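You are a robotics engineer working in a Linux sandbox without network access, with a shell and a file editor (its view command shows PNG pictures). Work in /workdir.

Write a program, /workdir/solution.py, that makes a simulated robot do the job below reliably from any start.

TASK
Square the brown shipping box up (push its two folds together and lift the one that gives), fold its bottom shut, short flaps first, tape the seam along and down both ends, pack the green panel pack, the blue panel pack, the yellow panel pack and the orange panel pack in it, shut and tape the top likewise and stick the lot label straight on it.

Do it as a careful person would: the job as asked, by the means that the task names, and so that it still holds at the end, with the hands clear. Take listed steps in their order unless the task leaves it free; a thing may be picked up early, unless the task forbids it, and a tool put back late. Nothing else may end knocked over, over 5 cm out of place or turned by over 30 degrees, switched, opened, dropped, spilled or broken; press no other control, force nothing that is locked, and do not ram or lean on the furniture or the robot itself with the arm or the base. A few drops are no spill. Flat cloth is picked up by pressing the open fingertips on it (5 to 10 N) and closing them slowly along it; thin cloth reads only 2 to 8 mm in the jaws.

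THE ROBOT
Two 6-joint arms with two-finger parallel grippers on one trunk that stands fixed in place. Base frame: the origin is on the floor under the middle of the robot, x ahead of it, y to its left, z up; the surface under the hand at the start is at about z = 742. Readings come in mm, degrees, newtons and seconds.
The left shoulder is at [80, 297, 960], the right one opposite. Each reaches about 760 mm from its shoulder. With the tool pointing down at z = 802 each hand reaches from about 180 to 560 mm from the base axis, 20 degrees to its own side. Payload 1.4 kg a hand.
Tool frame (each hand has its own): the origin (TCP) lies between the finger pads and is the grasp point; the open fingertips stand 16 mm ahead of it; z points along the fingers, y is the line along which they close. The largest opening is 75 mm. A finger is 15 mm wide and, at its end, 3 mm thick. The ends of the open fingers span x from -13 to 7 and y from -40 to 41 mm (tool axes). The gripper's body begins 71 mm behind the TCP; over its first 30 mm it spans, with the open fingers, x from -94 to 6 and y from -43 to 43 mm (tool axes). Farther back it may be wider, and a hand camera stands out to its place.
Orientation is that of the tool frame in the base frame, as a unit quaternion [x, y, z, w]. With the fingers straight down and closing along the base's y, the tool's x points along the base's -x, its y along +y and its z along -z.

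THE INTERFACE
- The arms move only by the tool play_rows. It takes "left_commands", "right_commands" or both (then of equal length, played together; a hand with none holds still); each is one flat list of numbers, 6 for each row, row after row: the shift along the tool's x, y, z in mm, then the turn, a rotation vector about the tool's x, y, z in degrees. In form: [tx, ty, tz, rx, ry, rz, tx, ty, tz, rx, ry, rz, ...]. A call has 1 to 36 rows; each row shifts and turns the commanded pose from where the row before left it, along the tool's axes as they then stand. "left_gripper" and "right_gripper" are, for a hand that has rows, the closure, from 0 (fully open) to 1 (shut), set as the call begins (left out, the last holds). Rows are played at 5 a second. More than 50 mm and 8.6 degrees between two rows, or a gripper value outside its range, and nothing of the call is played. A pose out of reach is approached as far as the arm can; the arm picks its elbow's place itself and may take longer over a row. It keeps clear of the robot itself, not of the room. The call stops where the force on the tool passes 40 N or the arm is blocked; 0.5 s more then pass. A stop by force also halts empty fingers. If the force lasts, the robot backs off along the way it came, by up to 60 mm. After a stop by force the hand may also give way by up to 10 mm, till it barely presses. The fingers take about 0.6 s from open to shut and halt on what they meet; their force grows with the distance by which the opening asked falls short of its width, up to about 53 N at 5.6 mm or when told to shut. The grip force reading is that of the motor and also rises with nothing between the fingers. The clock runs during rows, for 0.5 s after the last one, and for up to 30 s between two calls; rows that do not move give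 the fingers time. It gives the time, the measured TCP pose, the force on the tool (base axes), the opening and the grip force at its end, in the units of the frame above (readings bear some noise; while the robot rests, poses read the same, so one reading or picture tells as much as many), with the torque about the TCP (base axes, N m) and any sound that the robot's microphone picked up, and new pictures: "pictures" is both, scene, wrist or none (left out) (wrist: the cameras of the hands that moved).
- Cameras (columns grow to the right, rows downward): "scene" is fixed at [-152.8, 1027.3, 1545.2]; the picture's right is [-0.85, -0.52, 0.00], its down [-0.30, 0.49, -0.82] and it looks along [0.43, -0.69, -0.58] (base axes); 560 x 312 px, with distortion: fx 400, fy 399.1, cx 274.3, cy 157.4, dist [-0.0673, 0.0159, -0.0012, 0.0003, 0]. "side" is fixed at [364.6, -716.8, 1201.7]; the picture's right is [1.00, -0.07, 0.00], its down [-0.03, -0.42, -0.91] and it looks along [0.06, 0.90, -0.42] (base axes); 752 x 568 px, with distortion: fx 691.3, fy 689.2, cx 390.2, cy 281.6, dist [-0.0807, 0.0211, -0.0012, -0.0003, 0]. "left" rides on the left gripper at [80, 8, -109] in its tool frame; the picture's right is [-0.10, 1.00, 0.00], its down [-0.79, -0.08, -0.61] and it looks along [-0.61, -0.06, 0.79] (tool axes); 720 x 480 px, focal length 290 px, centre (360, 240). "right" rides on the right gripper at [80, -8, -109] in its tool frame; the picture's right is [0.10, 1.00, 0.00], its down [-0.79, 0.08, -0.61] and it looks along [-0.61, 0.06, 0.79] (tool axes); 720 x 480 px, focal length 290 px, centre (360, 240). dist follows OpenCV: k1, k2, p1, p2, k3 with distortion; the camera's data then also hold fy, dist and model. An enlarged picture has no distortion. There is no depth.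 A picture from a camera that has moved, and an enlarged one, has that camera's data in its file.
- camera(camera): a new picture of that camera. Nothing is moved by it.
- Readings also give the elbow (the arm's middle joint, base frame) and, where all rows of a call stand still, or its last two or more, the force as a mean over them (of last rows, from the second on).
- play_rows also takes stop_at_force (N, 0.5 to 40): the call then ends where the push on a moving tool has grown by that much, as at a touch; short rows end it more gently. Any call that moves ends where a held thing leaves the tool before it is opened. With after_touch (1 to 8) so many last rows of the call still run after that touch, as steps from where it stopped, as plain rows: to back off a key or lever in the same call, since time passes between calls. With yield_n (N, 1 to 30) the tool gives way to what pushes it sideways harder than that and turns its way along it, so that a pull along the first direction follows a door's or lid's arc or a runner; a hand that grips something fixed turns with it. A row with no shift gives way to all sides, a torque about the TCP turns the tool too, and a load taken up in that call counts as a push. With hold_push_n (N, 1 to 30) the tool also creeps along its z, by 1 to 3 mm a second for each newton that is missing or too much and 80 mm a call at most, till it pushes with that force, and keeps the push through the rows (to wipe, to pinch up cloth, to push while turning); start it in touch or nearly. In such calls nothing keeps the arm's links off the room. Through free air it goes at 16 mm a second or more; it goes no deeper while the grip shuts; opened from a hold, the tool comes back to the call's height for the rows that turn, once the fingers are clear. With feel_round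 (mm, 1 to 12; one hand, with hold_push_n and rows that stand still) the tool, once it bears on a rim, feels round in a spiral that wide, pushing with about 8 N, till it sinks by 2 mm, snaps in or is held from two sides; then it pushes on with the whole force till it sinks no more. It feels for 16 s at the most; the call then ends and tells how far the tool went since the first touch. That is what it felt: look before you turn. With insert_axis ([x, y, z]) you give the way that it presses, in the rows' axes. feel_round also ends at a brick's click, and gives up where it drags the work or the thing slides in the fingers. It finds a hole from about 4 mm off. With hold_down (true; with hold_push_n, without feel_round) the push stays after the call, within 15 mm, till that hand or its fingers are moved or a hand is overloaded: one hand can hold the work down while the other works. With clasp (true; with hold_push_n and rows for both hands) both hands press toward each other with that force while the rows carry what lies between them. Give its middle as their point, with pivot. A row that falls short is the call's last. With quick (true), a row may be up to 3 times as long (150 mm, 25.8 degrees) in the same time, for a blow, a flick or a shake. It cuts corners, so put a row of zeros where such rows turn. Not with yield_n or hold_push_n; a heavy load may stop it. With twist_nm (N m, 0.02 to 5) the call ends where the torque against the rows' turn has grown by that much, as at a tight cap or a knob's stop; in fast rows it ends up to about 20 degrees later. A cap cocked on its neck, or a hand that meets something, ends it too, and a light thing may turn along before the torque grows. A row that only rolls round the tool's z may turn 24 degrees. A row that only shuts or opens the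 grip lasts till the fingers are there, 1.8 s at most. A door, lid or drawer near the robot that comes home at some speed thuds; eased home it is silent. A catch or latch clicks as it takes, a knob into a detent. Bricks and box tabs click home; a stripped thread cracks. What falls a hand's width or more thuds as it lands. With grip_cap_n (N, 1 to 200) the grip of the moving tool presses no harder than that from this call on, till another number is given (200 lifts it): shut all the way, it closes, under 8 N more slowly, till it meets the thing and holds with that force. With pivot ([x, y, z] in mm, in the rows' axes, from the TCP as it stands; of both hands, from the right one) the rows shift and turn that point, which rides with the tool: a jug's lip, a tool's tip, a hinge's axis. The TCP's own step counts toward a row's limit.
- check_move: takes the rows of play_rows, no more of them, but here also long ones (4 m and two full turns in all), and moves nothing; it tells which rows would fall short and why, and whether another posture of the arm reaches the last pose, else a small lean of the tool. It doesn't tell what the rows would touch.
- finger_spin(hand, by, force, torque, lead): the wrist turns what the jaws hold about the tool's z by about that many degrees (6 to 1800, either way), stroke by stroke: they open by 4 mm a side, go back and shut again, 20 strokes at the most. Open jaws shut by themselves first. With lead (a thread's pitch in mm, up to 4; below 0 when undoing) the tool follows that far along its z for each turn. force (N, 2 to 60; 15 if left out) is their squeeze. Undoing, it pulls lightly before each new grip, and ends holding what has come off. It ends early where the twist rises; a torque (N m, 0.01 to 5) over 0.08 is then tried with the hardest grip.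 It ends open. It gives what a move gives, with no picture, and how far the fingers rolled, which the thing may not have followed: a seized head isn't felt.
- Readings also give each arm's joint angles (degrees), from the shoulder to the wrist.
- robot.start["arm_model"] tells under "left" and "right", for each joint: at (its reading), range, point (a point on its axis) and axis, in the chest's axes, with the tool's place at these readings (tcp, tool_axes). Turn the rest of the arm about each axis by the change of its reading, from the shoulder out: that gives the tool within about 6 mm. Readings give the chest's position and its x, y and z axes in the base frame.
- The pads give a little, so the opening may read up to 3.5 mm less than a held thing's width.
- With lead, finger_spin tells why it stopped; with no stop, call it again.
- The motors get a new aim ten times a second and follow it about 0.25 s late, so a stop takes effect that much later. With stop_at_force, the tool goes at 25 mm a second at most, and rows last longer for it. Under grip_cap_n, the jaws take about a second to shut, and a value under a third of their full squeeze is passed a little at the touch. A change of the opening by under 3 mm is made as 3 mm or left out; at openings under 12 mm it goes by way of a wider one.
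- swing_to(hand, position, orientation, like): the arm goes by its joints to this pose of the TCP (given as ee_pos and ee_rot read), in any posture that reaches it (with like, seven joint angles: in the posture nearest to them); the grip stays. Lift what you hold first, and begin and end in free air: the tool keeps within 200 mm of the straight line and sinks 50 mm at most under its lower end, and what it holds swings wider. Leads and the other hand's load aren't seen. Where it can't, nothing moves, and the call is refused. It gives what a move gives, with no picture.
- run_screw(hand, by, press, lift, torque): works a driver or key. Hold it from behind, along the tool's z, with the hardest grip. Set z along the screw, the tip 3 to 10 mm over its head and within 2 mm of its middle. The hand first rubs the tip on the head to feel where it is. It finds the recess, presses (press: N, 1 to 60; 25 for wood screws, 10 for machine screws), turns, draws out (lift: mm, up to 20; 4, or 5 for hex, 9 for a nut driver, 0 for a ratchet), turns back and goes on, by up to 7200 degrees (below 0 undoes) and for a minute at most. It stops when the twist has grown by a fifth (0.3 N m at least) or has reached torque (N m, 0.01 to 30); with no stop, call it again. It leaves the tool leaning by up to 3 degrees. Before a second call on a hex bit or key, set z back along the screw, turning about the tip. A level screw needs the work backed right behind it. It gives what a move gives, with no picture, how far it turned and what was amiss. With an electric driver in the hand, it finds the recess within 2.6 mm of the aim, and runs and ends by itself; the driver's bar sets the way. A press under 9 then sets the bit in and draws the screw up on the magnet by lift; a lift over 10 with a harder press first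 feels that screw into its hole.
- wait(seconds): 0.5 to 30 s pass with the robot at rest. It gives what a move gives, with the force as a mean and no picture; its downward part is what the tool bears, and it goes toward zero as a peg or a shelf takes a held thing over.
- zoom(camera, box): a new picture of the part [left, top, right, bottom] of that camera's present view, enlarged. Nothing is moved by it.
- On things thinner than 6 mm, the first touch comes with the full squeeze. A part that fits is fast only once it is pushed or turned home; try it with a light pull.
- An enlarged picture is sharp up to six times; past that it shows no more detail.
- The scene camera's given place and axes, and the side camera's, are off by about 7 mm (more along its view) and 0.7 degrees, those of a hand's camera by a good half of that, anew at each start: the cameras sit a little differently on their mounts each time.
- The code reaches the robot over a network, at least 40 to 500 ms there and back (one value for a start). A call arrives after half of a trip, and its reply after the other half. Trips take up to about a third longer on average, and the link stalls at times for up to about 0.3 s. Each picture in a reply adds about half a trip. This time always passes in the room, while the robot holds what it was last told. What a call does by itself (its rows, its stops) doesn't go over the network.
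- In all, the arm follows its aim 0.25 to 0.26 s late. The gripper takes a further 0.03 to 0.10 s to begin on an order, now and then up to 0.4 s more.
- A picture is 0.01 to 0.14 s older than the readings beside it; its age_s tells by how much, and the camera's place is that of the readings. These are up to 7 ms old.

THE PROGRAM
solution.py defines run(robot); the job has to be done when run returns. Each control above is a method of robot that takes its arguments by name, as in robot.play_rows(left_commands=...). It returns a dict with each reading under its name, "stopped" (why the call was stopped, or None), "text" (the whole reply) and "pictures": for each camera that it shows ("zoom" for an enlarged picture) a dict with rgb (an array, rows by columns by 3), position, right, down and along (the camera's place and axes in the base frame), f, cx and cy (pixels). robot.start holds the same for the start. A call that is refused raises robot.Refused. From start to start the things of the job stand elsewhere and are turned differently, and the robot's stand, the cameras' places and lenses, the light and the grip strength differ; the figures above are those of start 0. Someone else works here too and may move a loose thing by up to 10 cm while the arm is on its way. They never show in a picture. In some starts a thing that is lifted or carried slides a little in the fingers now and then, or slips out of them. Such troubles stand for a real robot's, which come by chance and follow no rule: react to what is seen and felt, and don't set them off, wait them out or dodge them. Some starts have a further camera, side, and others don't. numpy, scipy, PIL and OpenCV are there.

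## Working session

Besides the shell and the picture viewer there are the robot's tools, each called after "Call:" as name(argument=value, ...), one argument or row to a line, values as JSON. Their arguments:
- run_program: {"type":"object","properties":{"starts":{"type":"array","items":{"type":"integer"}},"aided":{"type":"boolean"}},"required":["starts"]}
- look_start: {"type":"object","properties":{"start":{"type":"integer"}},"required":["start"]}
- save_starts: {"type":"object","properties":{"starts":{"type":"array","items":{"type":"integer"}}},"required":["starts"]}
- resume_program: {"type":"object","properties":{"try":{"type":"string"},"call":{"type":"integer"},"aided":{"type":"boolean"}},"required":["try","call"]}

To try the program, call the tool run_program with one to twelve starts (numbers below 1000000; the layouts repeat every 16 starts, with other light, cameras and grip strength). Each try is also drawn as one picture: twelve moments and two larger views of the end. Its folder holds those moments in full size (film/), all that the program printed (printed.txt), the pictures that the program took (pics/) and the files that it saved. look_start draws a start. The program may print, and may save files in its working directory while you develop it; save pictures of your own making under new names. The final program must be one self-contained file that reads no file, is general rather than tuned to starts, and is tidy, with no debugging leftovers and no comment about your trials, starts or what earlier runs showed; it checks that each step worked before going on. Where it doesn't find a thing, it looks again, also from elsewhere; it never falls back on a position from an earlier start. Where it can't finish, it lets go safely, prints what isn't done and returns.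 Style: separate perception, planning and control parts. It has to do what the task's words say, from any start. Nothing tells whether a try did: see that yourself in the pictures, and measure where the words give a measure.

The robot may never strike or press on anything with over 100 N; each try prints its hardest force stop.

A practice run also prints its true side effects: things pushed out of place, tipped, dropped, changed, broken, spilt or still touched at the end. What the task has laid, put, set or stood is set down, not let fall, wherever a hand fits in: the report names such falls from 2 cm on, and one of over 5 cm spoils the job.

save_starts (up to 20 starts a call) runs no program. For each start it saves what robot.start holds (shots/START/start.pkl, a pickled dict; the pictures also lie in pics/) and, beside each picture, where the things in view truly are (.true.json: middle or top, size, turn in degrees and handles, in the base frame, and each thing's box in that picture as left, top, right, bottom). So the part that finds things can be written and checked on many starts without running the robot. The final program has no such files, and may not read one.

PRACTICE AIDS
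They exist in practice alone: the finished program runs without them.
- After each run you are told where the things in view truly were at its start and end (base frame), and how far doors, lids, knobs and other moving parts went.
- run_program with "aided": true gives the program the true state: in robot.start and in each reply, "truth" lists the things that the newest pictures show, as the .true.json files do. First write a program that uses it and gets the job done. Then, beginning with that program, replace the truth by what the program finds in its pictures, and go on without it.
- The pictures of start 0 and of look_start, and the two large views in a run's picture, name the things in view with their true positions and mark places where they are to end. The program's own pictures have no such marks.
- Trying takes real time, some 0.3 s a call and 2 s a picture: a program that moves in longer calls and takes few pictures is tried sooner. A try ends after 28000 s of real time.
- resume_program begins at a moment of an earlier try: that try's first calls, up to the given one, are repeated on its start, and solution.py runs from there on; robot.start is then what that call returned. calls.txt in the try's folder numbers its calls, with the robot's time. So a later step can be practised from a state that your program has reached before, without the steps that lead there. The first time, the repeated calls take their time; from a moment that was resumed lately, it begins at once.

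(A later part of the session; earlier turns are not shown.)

```bash
cd /workdir && ls && wc -l src/*.py
```

```text
build.py
dev
old
pics
runs
shots
solution.py
src
start0
tools
view
   131 src/10_geometry.py
   109 src/20_arm.py
   128 src/25_things.py
   103 src/30_view.py
   192 src/40_calibration.py
   130 src/45_fitting.py
   157 src/47_scene.py
   311 src/55_strokes.py
   124 src/60_clearance.py
   326 src/65_planner.py
   188 src/70_control.py
   186 src/80_worker.py
   493 src/90_job.py
  2578 total
```

```bash
cd /workdir && cat src/90_job.py
```

```text
# ======================================================================================
# Control: the job
# ======================================================================================


class Job(Worker):
    """The steps of the job; each one looks before it acts and checks what it has done."""

    def __init__(self, robot):
        super().__init__(robot)
        self.spot = self.room = self.gun_home = self.label_place = None
        self.packed = []

    def steps(self):
        return [('look the table over', self.survey), ('square the box up', self.square), ('stand it bottom up', self.stand_up),
                ('fold the bottom shut', self.fold_bottom), ('tape the bottom', partial(self.tape, self.fold_bottom)),
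                ('turn the box upright', self.flip),
                *[('pack the %s panel pack' % colour, partial(self.pack, colour)) for colour in PACK_COLOURS],
                ('fold the top shut', self.fold_top), ('tape the top', partial(self.tape, self.fold_top)),
                ('put the tape gun back', self.return_gun),
                ('lay the lot label on', self.lay_label), ('press it down', self.press_label), ('take the hands clear', self.finish)]

    # ---- getting ready

    def calibrate(self):
        """Measures both arms' errors by viewing the still scene from many postures; gives the scene's points."""
        rig, postures = self.rig, np.array(CALIBRATION_POSTURES, float)
        for hand in sorted(HANDS, key=lambda hand: -SIDE[hand] * rig.tool(hand).p[1]):
            rig.arms[hand].errors[:] = 0
            rig.travel(hand, rig.arms[hand].forward(postures[0]), self.scene.blocks(), WIDEST)
        views = []
        for posture in postures:
            rig.sweep({hand: [posture] for hand in HANDS})
            views += rig.look(*HANDS)
        points, sound = calibrate_arms(rig.arms, views)
        if not sound:
            raise Setback('the arms could not be calibrated')
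        return points

    def survey(self):
        self.scene.fixed = FURNITURE + [find_card(self.calibrate()), NOT_YET_SEEN[1]]
        views = self.look_around()
        for name in self.scene:
            self.note(name, views)
        error = height_error(self.scene, views)
        for arm in self.rig.arms.values():
            arm.errors[8] -= error
        for view in views:
            view.place()
        for name in self.scene:
            self.find(name, views)
        self.scene.fixed, self.scene.table = self.scene.fixed[:-1], find_table(views)
        self.spot, self.room = self.plan.work_spot()
        self.gun_home = self.scene['tape gun'].pose

    def hand_for(self, colour):
        return 'left' if self.locate(colour).pose.p[1] > self.spot.p[1] else 'right'

    def take_pack(self, hand, colour, tilts):
        self.take(hand, colour, lambda thing: need(*self.plan.pack_grip(thing, hand, tilts), 'grip the %s' % title(colour), -10))

    def free_pack(self, hand, colour):
        """Pushes a pack away from whatever keeps the fingers from closing round it."""
        goal, motion = self.plan.freeing(self.scene[colour], hand)
        self.go(hand, motion.steps[0], 0)
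        self.rig.move(hand, *motion.steps[1:], step=8)
        self.scene[colour].pose = goal
        self.face(hand, goal.p, heading(outward(hand, goal.p)), 230, 62)
        self.find(colour, self.rig.look(hand))

    def move_pack(self, colour, room):
        """Sets a pack down out of the way, where it is easy to pick up."""
        hand = self.hand_for(colour)
        if self.plan.pack_grip(self.scene[colour], hand, ANY_TILT)[1] < -8:
            self.free_pack(hand, colour)
        self.take_pack(hand, colour, ANY_TILT)
        load = self.rig.loads[hand]
        grips = [load.grip, Pose(load.grip.p, axes(-EZ, load.grip.R[:, 0] * EX))]
        self.set_down(hand, self.plan.parking(load.thing, hand, grips, room, range(0, 360, 45)))

    def make_room(self, room):
        for name in self.plan.in_the_way(room):
            self.persist(self.turn_gun if name == 'tape gun' else partial(self.move_pack, name), np.vstack([room, self.room]))

    # ---- squaring the box up

    def square(self):
        """Opens the flat box and works its corners till they stay square."""
        box = self.see_box(sleeve(self.scene['box'].joints[0]))
        for height in (-1, -2.3, .2, -1.6, -.4, -3, -1, -2, 0):
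            box, shift = self.lay_sleeve_out(box)
            if box.joints[0] < 5:
                self.part_folds(box.pose, height)
                box = self.see_box(sleeve(12))
            else:
                self.raise_fold(box.pose, box.joints[0], shift)
                box = self.see_box(sleeve(88), box.pose @ Pose(EX * shift))
            if box.joints[0] > 82:
                return
        raise Failure('the box does not open')

    def lay_sleeve_out(self, box):
        """Draws the flat box to where both hands reach its folds, and clears the room round it."""
        for may_drag in (True, True, False):
            goal, shift, room = self.plan.squaring_plan(box.pose, self.spot, may_drag and box.joints[0] < 5)
            self.make_room(room)
            if goal is box.pose:
                return box, shift
            self.perform([Motion(hand, dragging_path(box.pose, goal, hand)) for hand in HANDS], 7)
            box = self.see_box(pose=goal)

    def part_folds(self, flat, height):
        """Pushes the folds together, harder and harder, and lifts the right one; that takes a push right on its crease."""
        rig = self.rig
        for hand, step in fold_pinch(flat, 2, 0, 12).items():
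            self.go(hand, step.moved(EZ * 30), 0)
        self.confirm_box()
        height += self.feel_height(flat)

        def pinch(*how):
            left, right = fold_pinch(flat, *how).values()
            return {'left': [left], 'right': [right.moved(EZ * height)]}

        def closing():
            return sum(rig.overshoot(hand) for hand in HANDS)
        rig.follow(pinch(2, 0, 12), step=7)
        rig.settle('right', .7)
        for force in (1, 5):
            rig.follow(pinch(2, force), step=4)
        slack = closing()
        for force in (8, 11, 14, 17, 20) if slack < 18 else ():
            rig.follow(pinch(30, force), step=4)
            if closing() > np.clip(slack, -4, 8) - 7:
                rig.follow(together([fold_raising(flat, angle, fold_lift) for angle in (50, 62)]), step=7)
                break
        rig.follow(together([fold_pinch(flat, 30, 2), fold_pinch(flat, 12, 0, 12)]), step=8)
        rig.follow({hand: [rig.target(hand).moved(EZ * 40)] for hand in HANDS})

    def feel_height(self, flat):
        """How much higher than expected the right fingertip finds the flat box's top."""
        rig = self.rig
        top = [fold_lift(flat @ Pose((-165, 0, 4.5 + above)), 2, -EZ * force) for above, force in ((20, 0), (0, 0), (0, 4))]
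        rig.move('right', top[0])
        rig.move('right', *top[1:], step=6, rest=1)
        error = np.clip(-rig.overshoot('right'), -6, 6)
        rig.move('right', top[0], fold_pinch(flat, 2, 0, 12)['right'].moved(EZ * 25))
        return error

    def raise_fold(self, flat, angle, shift):
        """Raises the right fold and bends the corners past square, so that they spring back to it."""
        strokes = squaring_strokes(flat, shift, angle)
        for hand, opening in zip(HANDS, (0, HOOK_OPENING)):
            self.go(hand, strokes['ready'][hand][0], opening)
        self.confirm_box()
        for name, stroke in strokes.items():
            self.rig.follow(stroke, step=14 if name == 'leave' else 8, rest=4 * (name == 'bend'))

    def stand_up(self):
        tube = self.see_box()
        if self.plan.both(self.plan.roll, tube.pose, self.spot, *MOVABLE)[1] < -8:
            goal = self.plan.rolling_start(tube.pose, self.spot)
            self.move_box(self.plan.align, goal, 'turn the sleeve')
            self.see_box(pose=goal)
        self.move_box(self.plan.roll, self.spot, 'stand the box up')
        standing = standing_box(UPTURNED_RIM, spread=6, variants=[partial(sleeve, 88)])
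        if self.see_box(standing, at_height(self.spot, UPTURNED_RIM)) is not standing:
            raise Setback('the box has not stood up')
        self.scene.put(standing_box(UPTURNED_RIM), standing.pose)

    def move_box(self, way, goal, what):
        motions = need(*self.plan.both(way, self.scene['box'].pose, goal, *MOVABLE), what, -8)
        self.make_room(np.vstack([self.plan.swept(motions), self.room]))
        self.perform(motions)

    def turn_box(self, yaw, tolerance):
        """Turns the standing box on the spot with a fingertip at each of two opposite corners."""
        for _ in range(ATTEMPTS):
            box = self.scene['box'].pose
            if abs(wrap(yaw - box.yaw)) < tolerance:
                return
            across = level((yaw + box.yaw) / 2 + 90)
            goal = flat_pose(box.p + across * np.clip((self.spot.p - box.p) @ across, -15, 15), yaw)
            motions, score = self.plan.both(self.plan.spin, box, goal)
            if score < 8:
                motions, score = max((motions, score), self.plan.both(self.plan.spin, box, flat_pose(box.p, yaw), ends=True),
                                     key=lambda plan: plan[1])
            self.perform(need(motions, score, 'turn the box'))
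            self.see_box(pose=goal)

    def slide_box_back(self):
        self.turn_box(facing_robot(*self.scene['box'].pose.p[:2]).yaw, 8)
        self.move_box(self.plan.shove, self.spot, 'slide the box back')
        return self.see_box(pose=at_height(self.spot, self.scene['box'].z))

    def box_on_spot(self):
        """Looks at the standing box, and slides it back to the work spot if it has strayed."""
        box = self.see_box()
        return self.slide_box_back() if at_height(self.spot, box.z).gap(box.pose)[0] > 45 else box

    def flip(self):
        self.turn_box(facing_robot(*self.see_box().pose.p[:2]).yaw, 4)
        if self.plan.both(self.plan.flip, self.scene['box'].pose, self.spot, *MOVABLE)[1] < 0:
            self.slide_box_back()
        self.move_box(self.plan.flip, self.spot, 'turn the box over')
        box = self.see_box(standing_box(UPRIGHT_RIM), at_height(self.spot, UPRIGHT_RIM)).pose
        if shows_taped_top(self.rig.look(*HANDS), at_height(box, UPTURNED_RIM)):
            self.scene.put(standing_box(UPTURNED_RIM, 90, 90), at_height(box, UPTURNED_RIM))
            raise Setback('the box has not turned over')

    # ---- folding flaps

    def crease(self, box, hands, start, top):
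        """Bends short flaps far down into the box, so that they spring back to about level."""
        rig = self.rig
        rig.follow({hand: [short_flap(box, hand, a, force=np.clip((a - start) / 5, 0, 4.5) if start < 90 else 4.5)
                           for a in [*range(start, top, 10), top]] for hand in hands}, step=10, rest=3)
        rig.follow({hand: [short_flap(box, hand, a) for a in range(top - 10, 55, -10)]
                    + [short_flap(box, hand, 55, 60), short_flap(box, hand, 10, 100, 0, 53)] for hand in hands}, step=14)

    def fold_long(self, box, hands):
        """Folds long flaps down, the near one ahead, pressing as hard as each crease asks; tells whether they went."""
        rig, at = self.rig, partial(long_flap, box.pose)
        angles = {hand: long_flap_angles(box)[hand] for hand in hands}
        before = {hand: max(angle - 18, -10) for hand, angle in angles.items()}
        forces = dict.fromkeys(hands, 5.5)
        for hand in hands:
            self.go(hand, at(hand, before[hand], 0, 95), FLAP_OPENING[hand])
        rig.follow({hand: [at(hand, before[hand])] for hand in hands}, step=10)
        for _ in range(20):
            limits = {'left': angles.get('right', 90) / 1.3 if angles.get('right', 90) < 80 else 90, 'right': angles.get('left', 90) * 1.3}
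            aims = {hand: min(angles[hand] + 13, limits[hand] + 13, 90) for hand in hands}
            rig.follow({hand: [at(hand, aims[hand], forces[hand])] for hand in hands}, step=8)
            for hand in hands:
                lag = -rig.overshoot(hand)
                angles[hand], forces[hand] = aims[hand] - lag, forces[hand] + lag / 7
            if max(angles[hand] - aims[hand] for hand in hands) > 30 or max(forces.values()) > 13:
                break
            if min(angles.values()) > 75:
                rig.follow({hand: [at(hand, 90, forces[hand] + 1)] for hand in hands}, step=8, rest=2)
                return True
        rig.follow({hand: [at(hand, min(aims[hand], 45), radius=80), at(hand, 0, radius=110)] for hand in hands}, step=12)
        return False

    def let_flaps_go(self, box):
        self.rig.follow({hand: [long_flap(box, hand, a, max(0, a - 48) / 7) for a in range(90, 29, -10)]
                         + [long_flap(box, hand, 30, 0, 95, 70)] for hand in HANDS}, step=10)
        if self.see_box(standing_box(box.p[2], 80, 48)).joints[3:].min() < 35:
            raise Setback('a long flap has not stayed folded')

    def fold_bottom(self):
        box = self.box_on_spot()
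        if not any(long_flap_angles(box).values()):
            for hand in HANDS:
                self.go(hand, short_flap(box.pose, hand, -30, 55), 0)
            self.confirm_box()
            self.crease(box.pose, HANDS, -10, 166)
            box = self.see_box(standing_box(UPTURNED_RIM, 85, 0))
        if not self.fold_long(box, HANDS):
            raise Setback('the long flaps are blocked')
        self.let_flaps_go(box.pose)

    def fold_top(self):
        """The packs leave room to crease the right short flap only; the left one is held down till a long flap covers it."""
        rig, box = self.rig, self.box_on_spot()
        at = {'left': partial(short_flap, box.pose, 'left', aside=28), 'right': partial(short_flap, box.pose, 'right')}
        short_first = not any(long_flap_angles(box).values())
        if short_first:
            for hand in HANDS:
                self.go(hand, at[hand](-30, 55), 0)
            self.confirm_box()
            rig.follow({hand: [at[hand](a, force=np.clip(a / 5, 0, 4.5)) for a in range(-10, 91, 10)] for hand in HANDS}, step=10)
            rig.move('left', at['left'](96, 40, 5, 19), at['left'](96, 40, 14, 19), step=8)
            self.crease(box.pose, ['right'], 100, 166)
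            rig.move('left', at['left'](96, 40, 0, 25), at['left'](96, 60, 0, 30), at['left'](96, 60, 19, 30), step=8)
        if not self.fold_long(box, ['right']):
            raise Setback('the near flap is blocked')
        rig.move('right', *[long_flap(box.pose, 'right', 90, force, 38, 17) for force in (8, 19)], step=8)
        if short_first:
            rig.move('left', at['left'](90, 60, 0, 30), at['left'](60, 80, 0, 30), at['left'](10, 110, 0, 53), step=12)
        if not self.fold_long(box, ['left']):
            raise Setback('the far flap is blocked')
        self.let_flaps_go(box.pose)

    # ---- packing

    def pack(self, colour):
        x, y, layer = PACK_SLOTS[len(self.packed)]
        slot = x, y, MAT_Z + 2 * BOARD + (self.packed[-2].size[2] if layer else 0)
        if self.scene[colour].pose or not self.lies_in_box(colour, slot):
            if not self.lies_in_box(colour, slot, self.put_in(colour, slot)):
                raise Setback('the %s is not seen in the box' % title(colour))
        self.packed.append(self.scene.pop(colour))

    def lies_in_box(self, colour, slot, views=()):
        """Whether these views, or else a look straight down, show a pack in the box."""
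        box, top = self.scene['box'].pose, slot[2] + self.scene[colour].size[2]
        if not shows_pack(views, colour, box, top):
            self.face('right', box.p, box.yaw + 150, 270, 78)
            views = self.rig.look('right')
        return shows_pack(views, colour, box, top)

    def put_in(self, colour, slot):
        """Sets a pack down in its slot; gives a view of it from above."""
        rig, hand = self.rig, self.hand_for(colour)
        if self.plan.pack_grip(self.scene[colour], hand, UPRIGHT)[1] < 0:
            self.move_pack(colour, self.room)
        self.take_pack(hand, colour, UPRIGHT)
        box = self.see_box().pose

        def way_in():
            self.check_load(hand)
            return need(*self.plan.packing(box, hand, rig.loads[hand], slot), 'reach into the box').steps
        entry, *inside = way_in()
        self.go(hand, entry, then=inside)
        *way, low, standing = way_in()
        rig.move(hand, *way, step=12)
        rig.settle(hand)
        rig.move(hand, low, step=9)
        rig.move(hand, standing, step=4)
        if rig.tool(hand).p[2] - standing.pose.p[2] > 15:
            rig.move(hand, *way[::-1], step=12)
            raise Setback('the %s does not go down' % title(colour))
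        self.release(hand, rig.opening(hand) + 9)
        rig.move(hand, *way[::-1], step=15)
        return rig.look(hand)

    # ---- taping

    def turn_gun(self, room):
        """Lays the gun out of the way, turned so that the wrist can take it in its working grip."""
        self.take('right', 'tape gun', self.plan.carry_grip)
        load = self.check_gun()
        self.set_down('right', self.plan.parking(load.thing, 'right', [load.grip, WORK_GRIP], room, (76, 90, 104, -76, -90, -104)))

    def tape(self, fold_again):
        if self.box_on_spot().joints[3:].min() < 30:
            self.turn_box(self.spot.yaw, 8)
            fold_again()
        self.turn_box(TAPING_YAW, 7)
        gun = self.locate('tape gun')
        if self.plan.gripping(gun, gun.pose, 'right', WORK_GRIP) < 3:
            self.persist(self.turn_gun, self.room)
        self.take('right', 'tape gun', lambda gun: WORK_GRIP)
        self.rig.move('right', (gun.source @ WORK_GRIP).moved(EZ * GUN_LIFT), step=15)
        self.check_gun()
        box = self.see_box().pose
        self.lay_tape(box)
        self.set_down('right', gun.source)
        views = self.watch_box((box.yaw - 10, box.yaw + 140))
        box = self.find('box', views)
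        self.face('right', box.pose @ (HALF_LENGTH, 0, -28), box.pose.yaw + 160, 230, 40)
        if box.joints[3:].min() < 78 or (tape_contrasts(box.pose, views + self.rig.look('right')) < TAPE_CONTRAST).any():
            raise Setback('the tape does not run all along the seam and down both ends')

    def check_gun(self):
        if not self.check_load('right'):
            raise Setback('the tape gun has slid in the fingers')
        return self.rig.loads['right']

    def lay_tape(self, box):
        """Rolls tape up the right end, along the seam and down the left end, while the left hand holds the flaps and the box."""
        rig = self.rig
        steady = need(*self.plan.steadying(box, rig.loads['right']), 'hold the box for taping').steps
        self.go('right', taping_strokes(box, rig.loads['right'].grip)['ready'][0])
        self.check_gun()
        self.go('left', seam_hold(box, 80), WIDEST)
        rig.move('left', seam_hold(box, 45), seam_hold(box, 30, 11), seam_hold(box, 0, 11), step=8, rest=2)
        self.scene.put(standing_box(box.p[2], 90, 90, 10), box)
        strokes = taping_strokes(box, self.check_gun().grip)
        self.roll_on(strokes['up'])
        self.roll_on(strokes['over'])
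        rig.move('left', seam_hold(box), seam_hold(box, 30), step=12)
        self.go('left', steady[0], 0)
        rig.move('left', *steady[1:], step=8)
        rig.move('right', *strokes['along'], step=8)
        self.roll_on(strokes['down'] + strokes['cut'])
        rig.move('left', *steady[1::-1], step=12)
        rig.travel('left', self.rest_pose('left'), self.scene.blocks())
        rig.move('right', *strokes['off'], step=14)

    def roll_on(self, stroke):
        """Presses the roller on where the stroke begins to press, and shifts the rest to where the surface is felt to be."""
        rig = self.rig
        pressed = next(k for k, step in enumerate(stroke) if step.push.any()) + 2
        rig.move('right', *stroke[:pressed], step=8)
        beyond = rig.overshoot('right')
        if beyond > 20:
            raise Setback('the roller finds nothing to press on')
        felt = unit(stroke[pressed].push) * np.clip(beyond, -5, 8)
        rig.move('right', *[step.moved(felt) for step in stroke[pressed:]], step=8)

    def return_gun(self):
        if moved_much(self.gun_home, self.locate('tape gun').pose, 15, 8):
            self.take('right', 'tape gun', lambda gun: self.plan.carry_grip(gun, self.gun_home))
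            self.check_gun()
            if moved_much(self.gun_home, self.set_down('right', self.gun_home).pose, 25, 12):
                raise Setback('the tape gun does not lie where it lay')

    # ---- labelling

    def lay_label(self):
        if self.label_place:
            return
        rig, box = self.rig, self.see_box().pose
        if not rig.loads['left']:
            self.peel_label(box)
        for _ in range(2):
            place, pitch = need(*self.plan.label_place(box, rig.loads['left'].grip), 'lay the label on')
            over, *lowering = label_lowering(place, pitch)
            self.square_label(over)
        self.hand_label_over(place, [pose @ rig.loads['left'].grip for pose in lowering])

    def peel_label(self, box):
        rig, where = self.rig, self.scene['lot label'].pose.p
        self.face('left', where, heading(outward('left', where)), 230, 62)
        label = self.find('lot label', rig.look('left'))
        bearing, way, tilt = need(*self.plan.label_pinch(label, box), 'take the label')
        ready, pinch, *off = peeling_path(label.pose, label_grip(bearing, way, tilt))
        self.go('left', ready, LABEL_OPENING)
        rig.settle('left')
        rig.move('left', pinch, step=8)
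        rig.settle('left')
        rig.grip('left', 0)
        rig.move('left', *off, step=6)
        rig.loads['left'] = Load(label, label_grip(bearing, way))

    def square_label(self, over):
        """Brings the label to this pose over its place, as the right camera sees it from above."""
        rig, label, grip = self.rig, self.scene['lot label'], self.rig.loads['left'].grip
        self.go('left', over @ grip)
        self.face('right', over.p, over.yaw - 130, 220, 72)
        twist = label_twist(label, rig.look('right'), rig.tool('left') @ grip.inv())
        rig.loads['left'] = twist and Load(label, twist.inv() @ grip)
        if not twist:
            raise Setback('the label is not in the fingers')
        rig.move('left', over @ rig.loads['left'].grip, step=8)
        rig.settle('left')

    def hand_label_over(self, place, lowering):
        """Lays the label down, and lets go of it while a right fingertip holds it on the box."""
        rig = self.rig
        rig.move('left', *lowering, step=5)
        rig.loads['left'], self.label_place = None, place
        try:
            dab = label_dab(place, self.come_to_dab(), 25)
            rig.move('right', *dab[1:4], step=8)
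        finally:
            rig.grip('left', 8)
        near, *farther = label_leaving(lowering[-1])
        rig.move('left', near, step=4)
        rig.move('left', *farther, step=10)
        rig.move('right', *dab[4:], step=8)

    def come_to_dab(self):
        R = need(*self.plan.dabbing(self.label_place, self.rig.spheres('left')), 'press the label on', -15)
        self.go('right', label_dab(self.label_place, R, 25)[0], 0)
        return R

    def press_label(self):
        self.go('left', self.rest_pose('left'))
        R = self.come_to_dab()
        self.rig.move('right', *[step for y in (25, 0, -30) for step in label_dab(self.label_place, R, y)], step=8)
        views = self.watch_box()
        stuck = fit_shape(self.scene['lot label'].shape, views, self.label_place)
        if not stuck.sound() or abs(wrap(stuck.pose.yaw - self.find('box', views).pose.yaw, 90)) > 8:
            raise Failure('the label does not lie straight on the box')

    def finish(self):
        for hand in HANDS:
            self.go(hand, self.rest_pose(hand))

    def give_up(self):
        """Sets down what the hands hold and takes them out of the way."""
        self.recover()
        if self.rig.loads['left']:
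            self.go('left', (self.scene['lot label'].pose @ self.rig.loads['left'].grip).moved(EZ * 15))
            self.release('left', LABEL_OPENING)
        self.finish()


def run(robot):
    job = Job(robot)
    steps = job.steps()
    try:
        while steps:
            job.persist(steps[0][1])
            steps.pop(0)
    except Failure as failure:
        print('Stopped because %s. Not done: %s.' % (failure, '; '.join(name for name, _ in steps)))
        try:
            job.persist(job.give_up)
        except Failure as failure:
            print('The hands could not be cleared because %s.' % failure)
```

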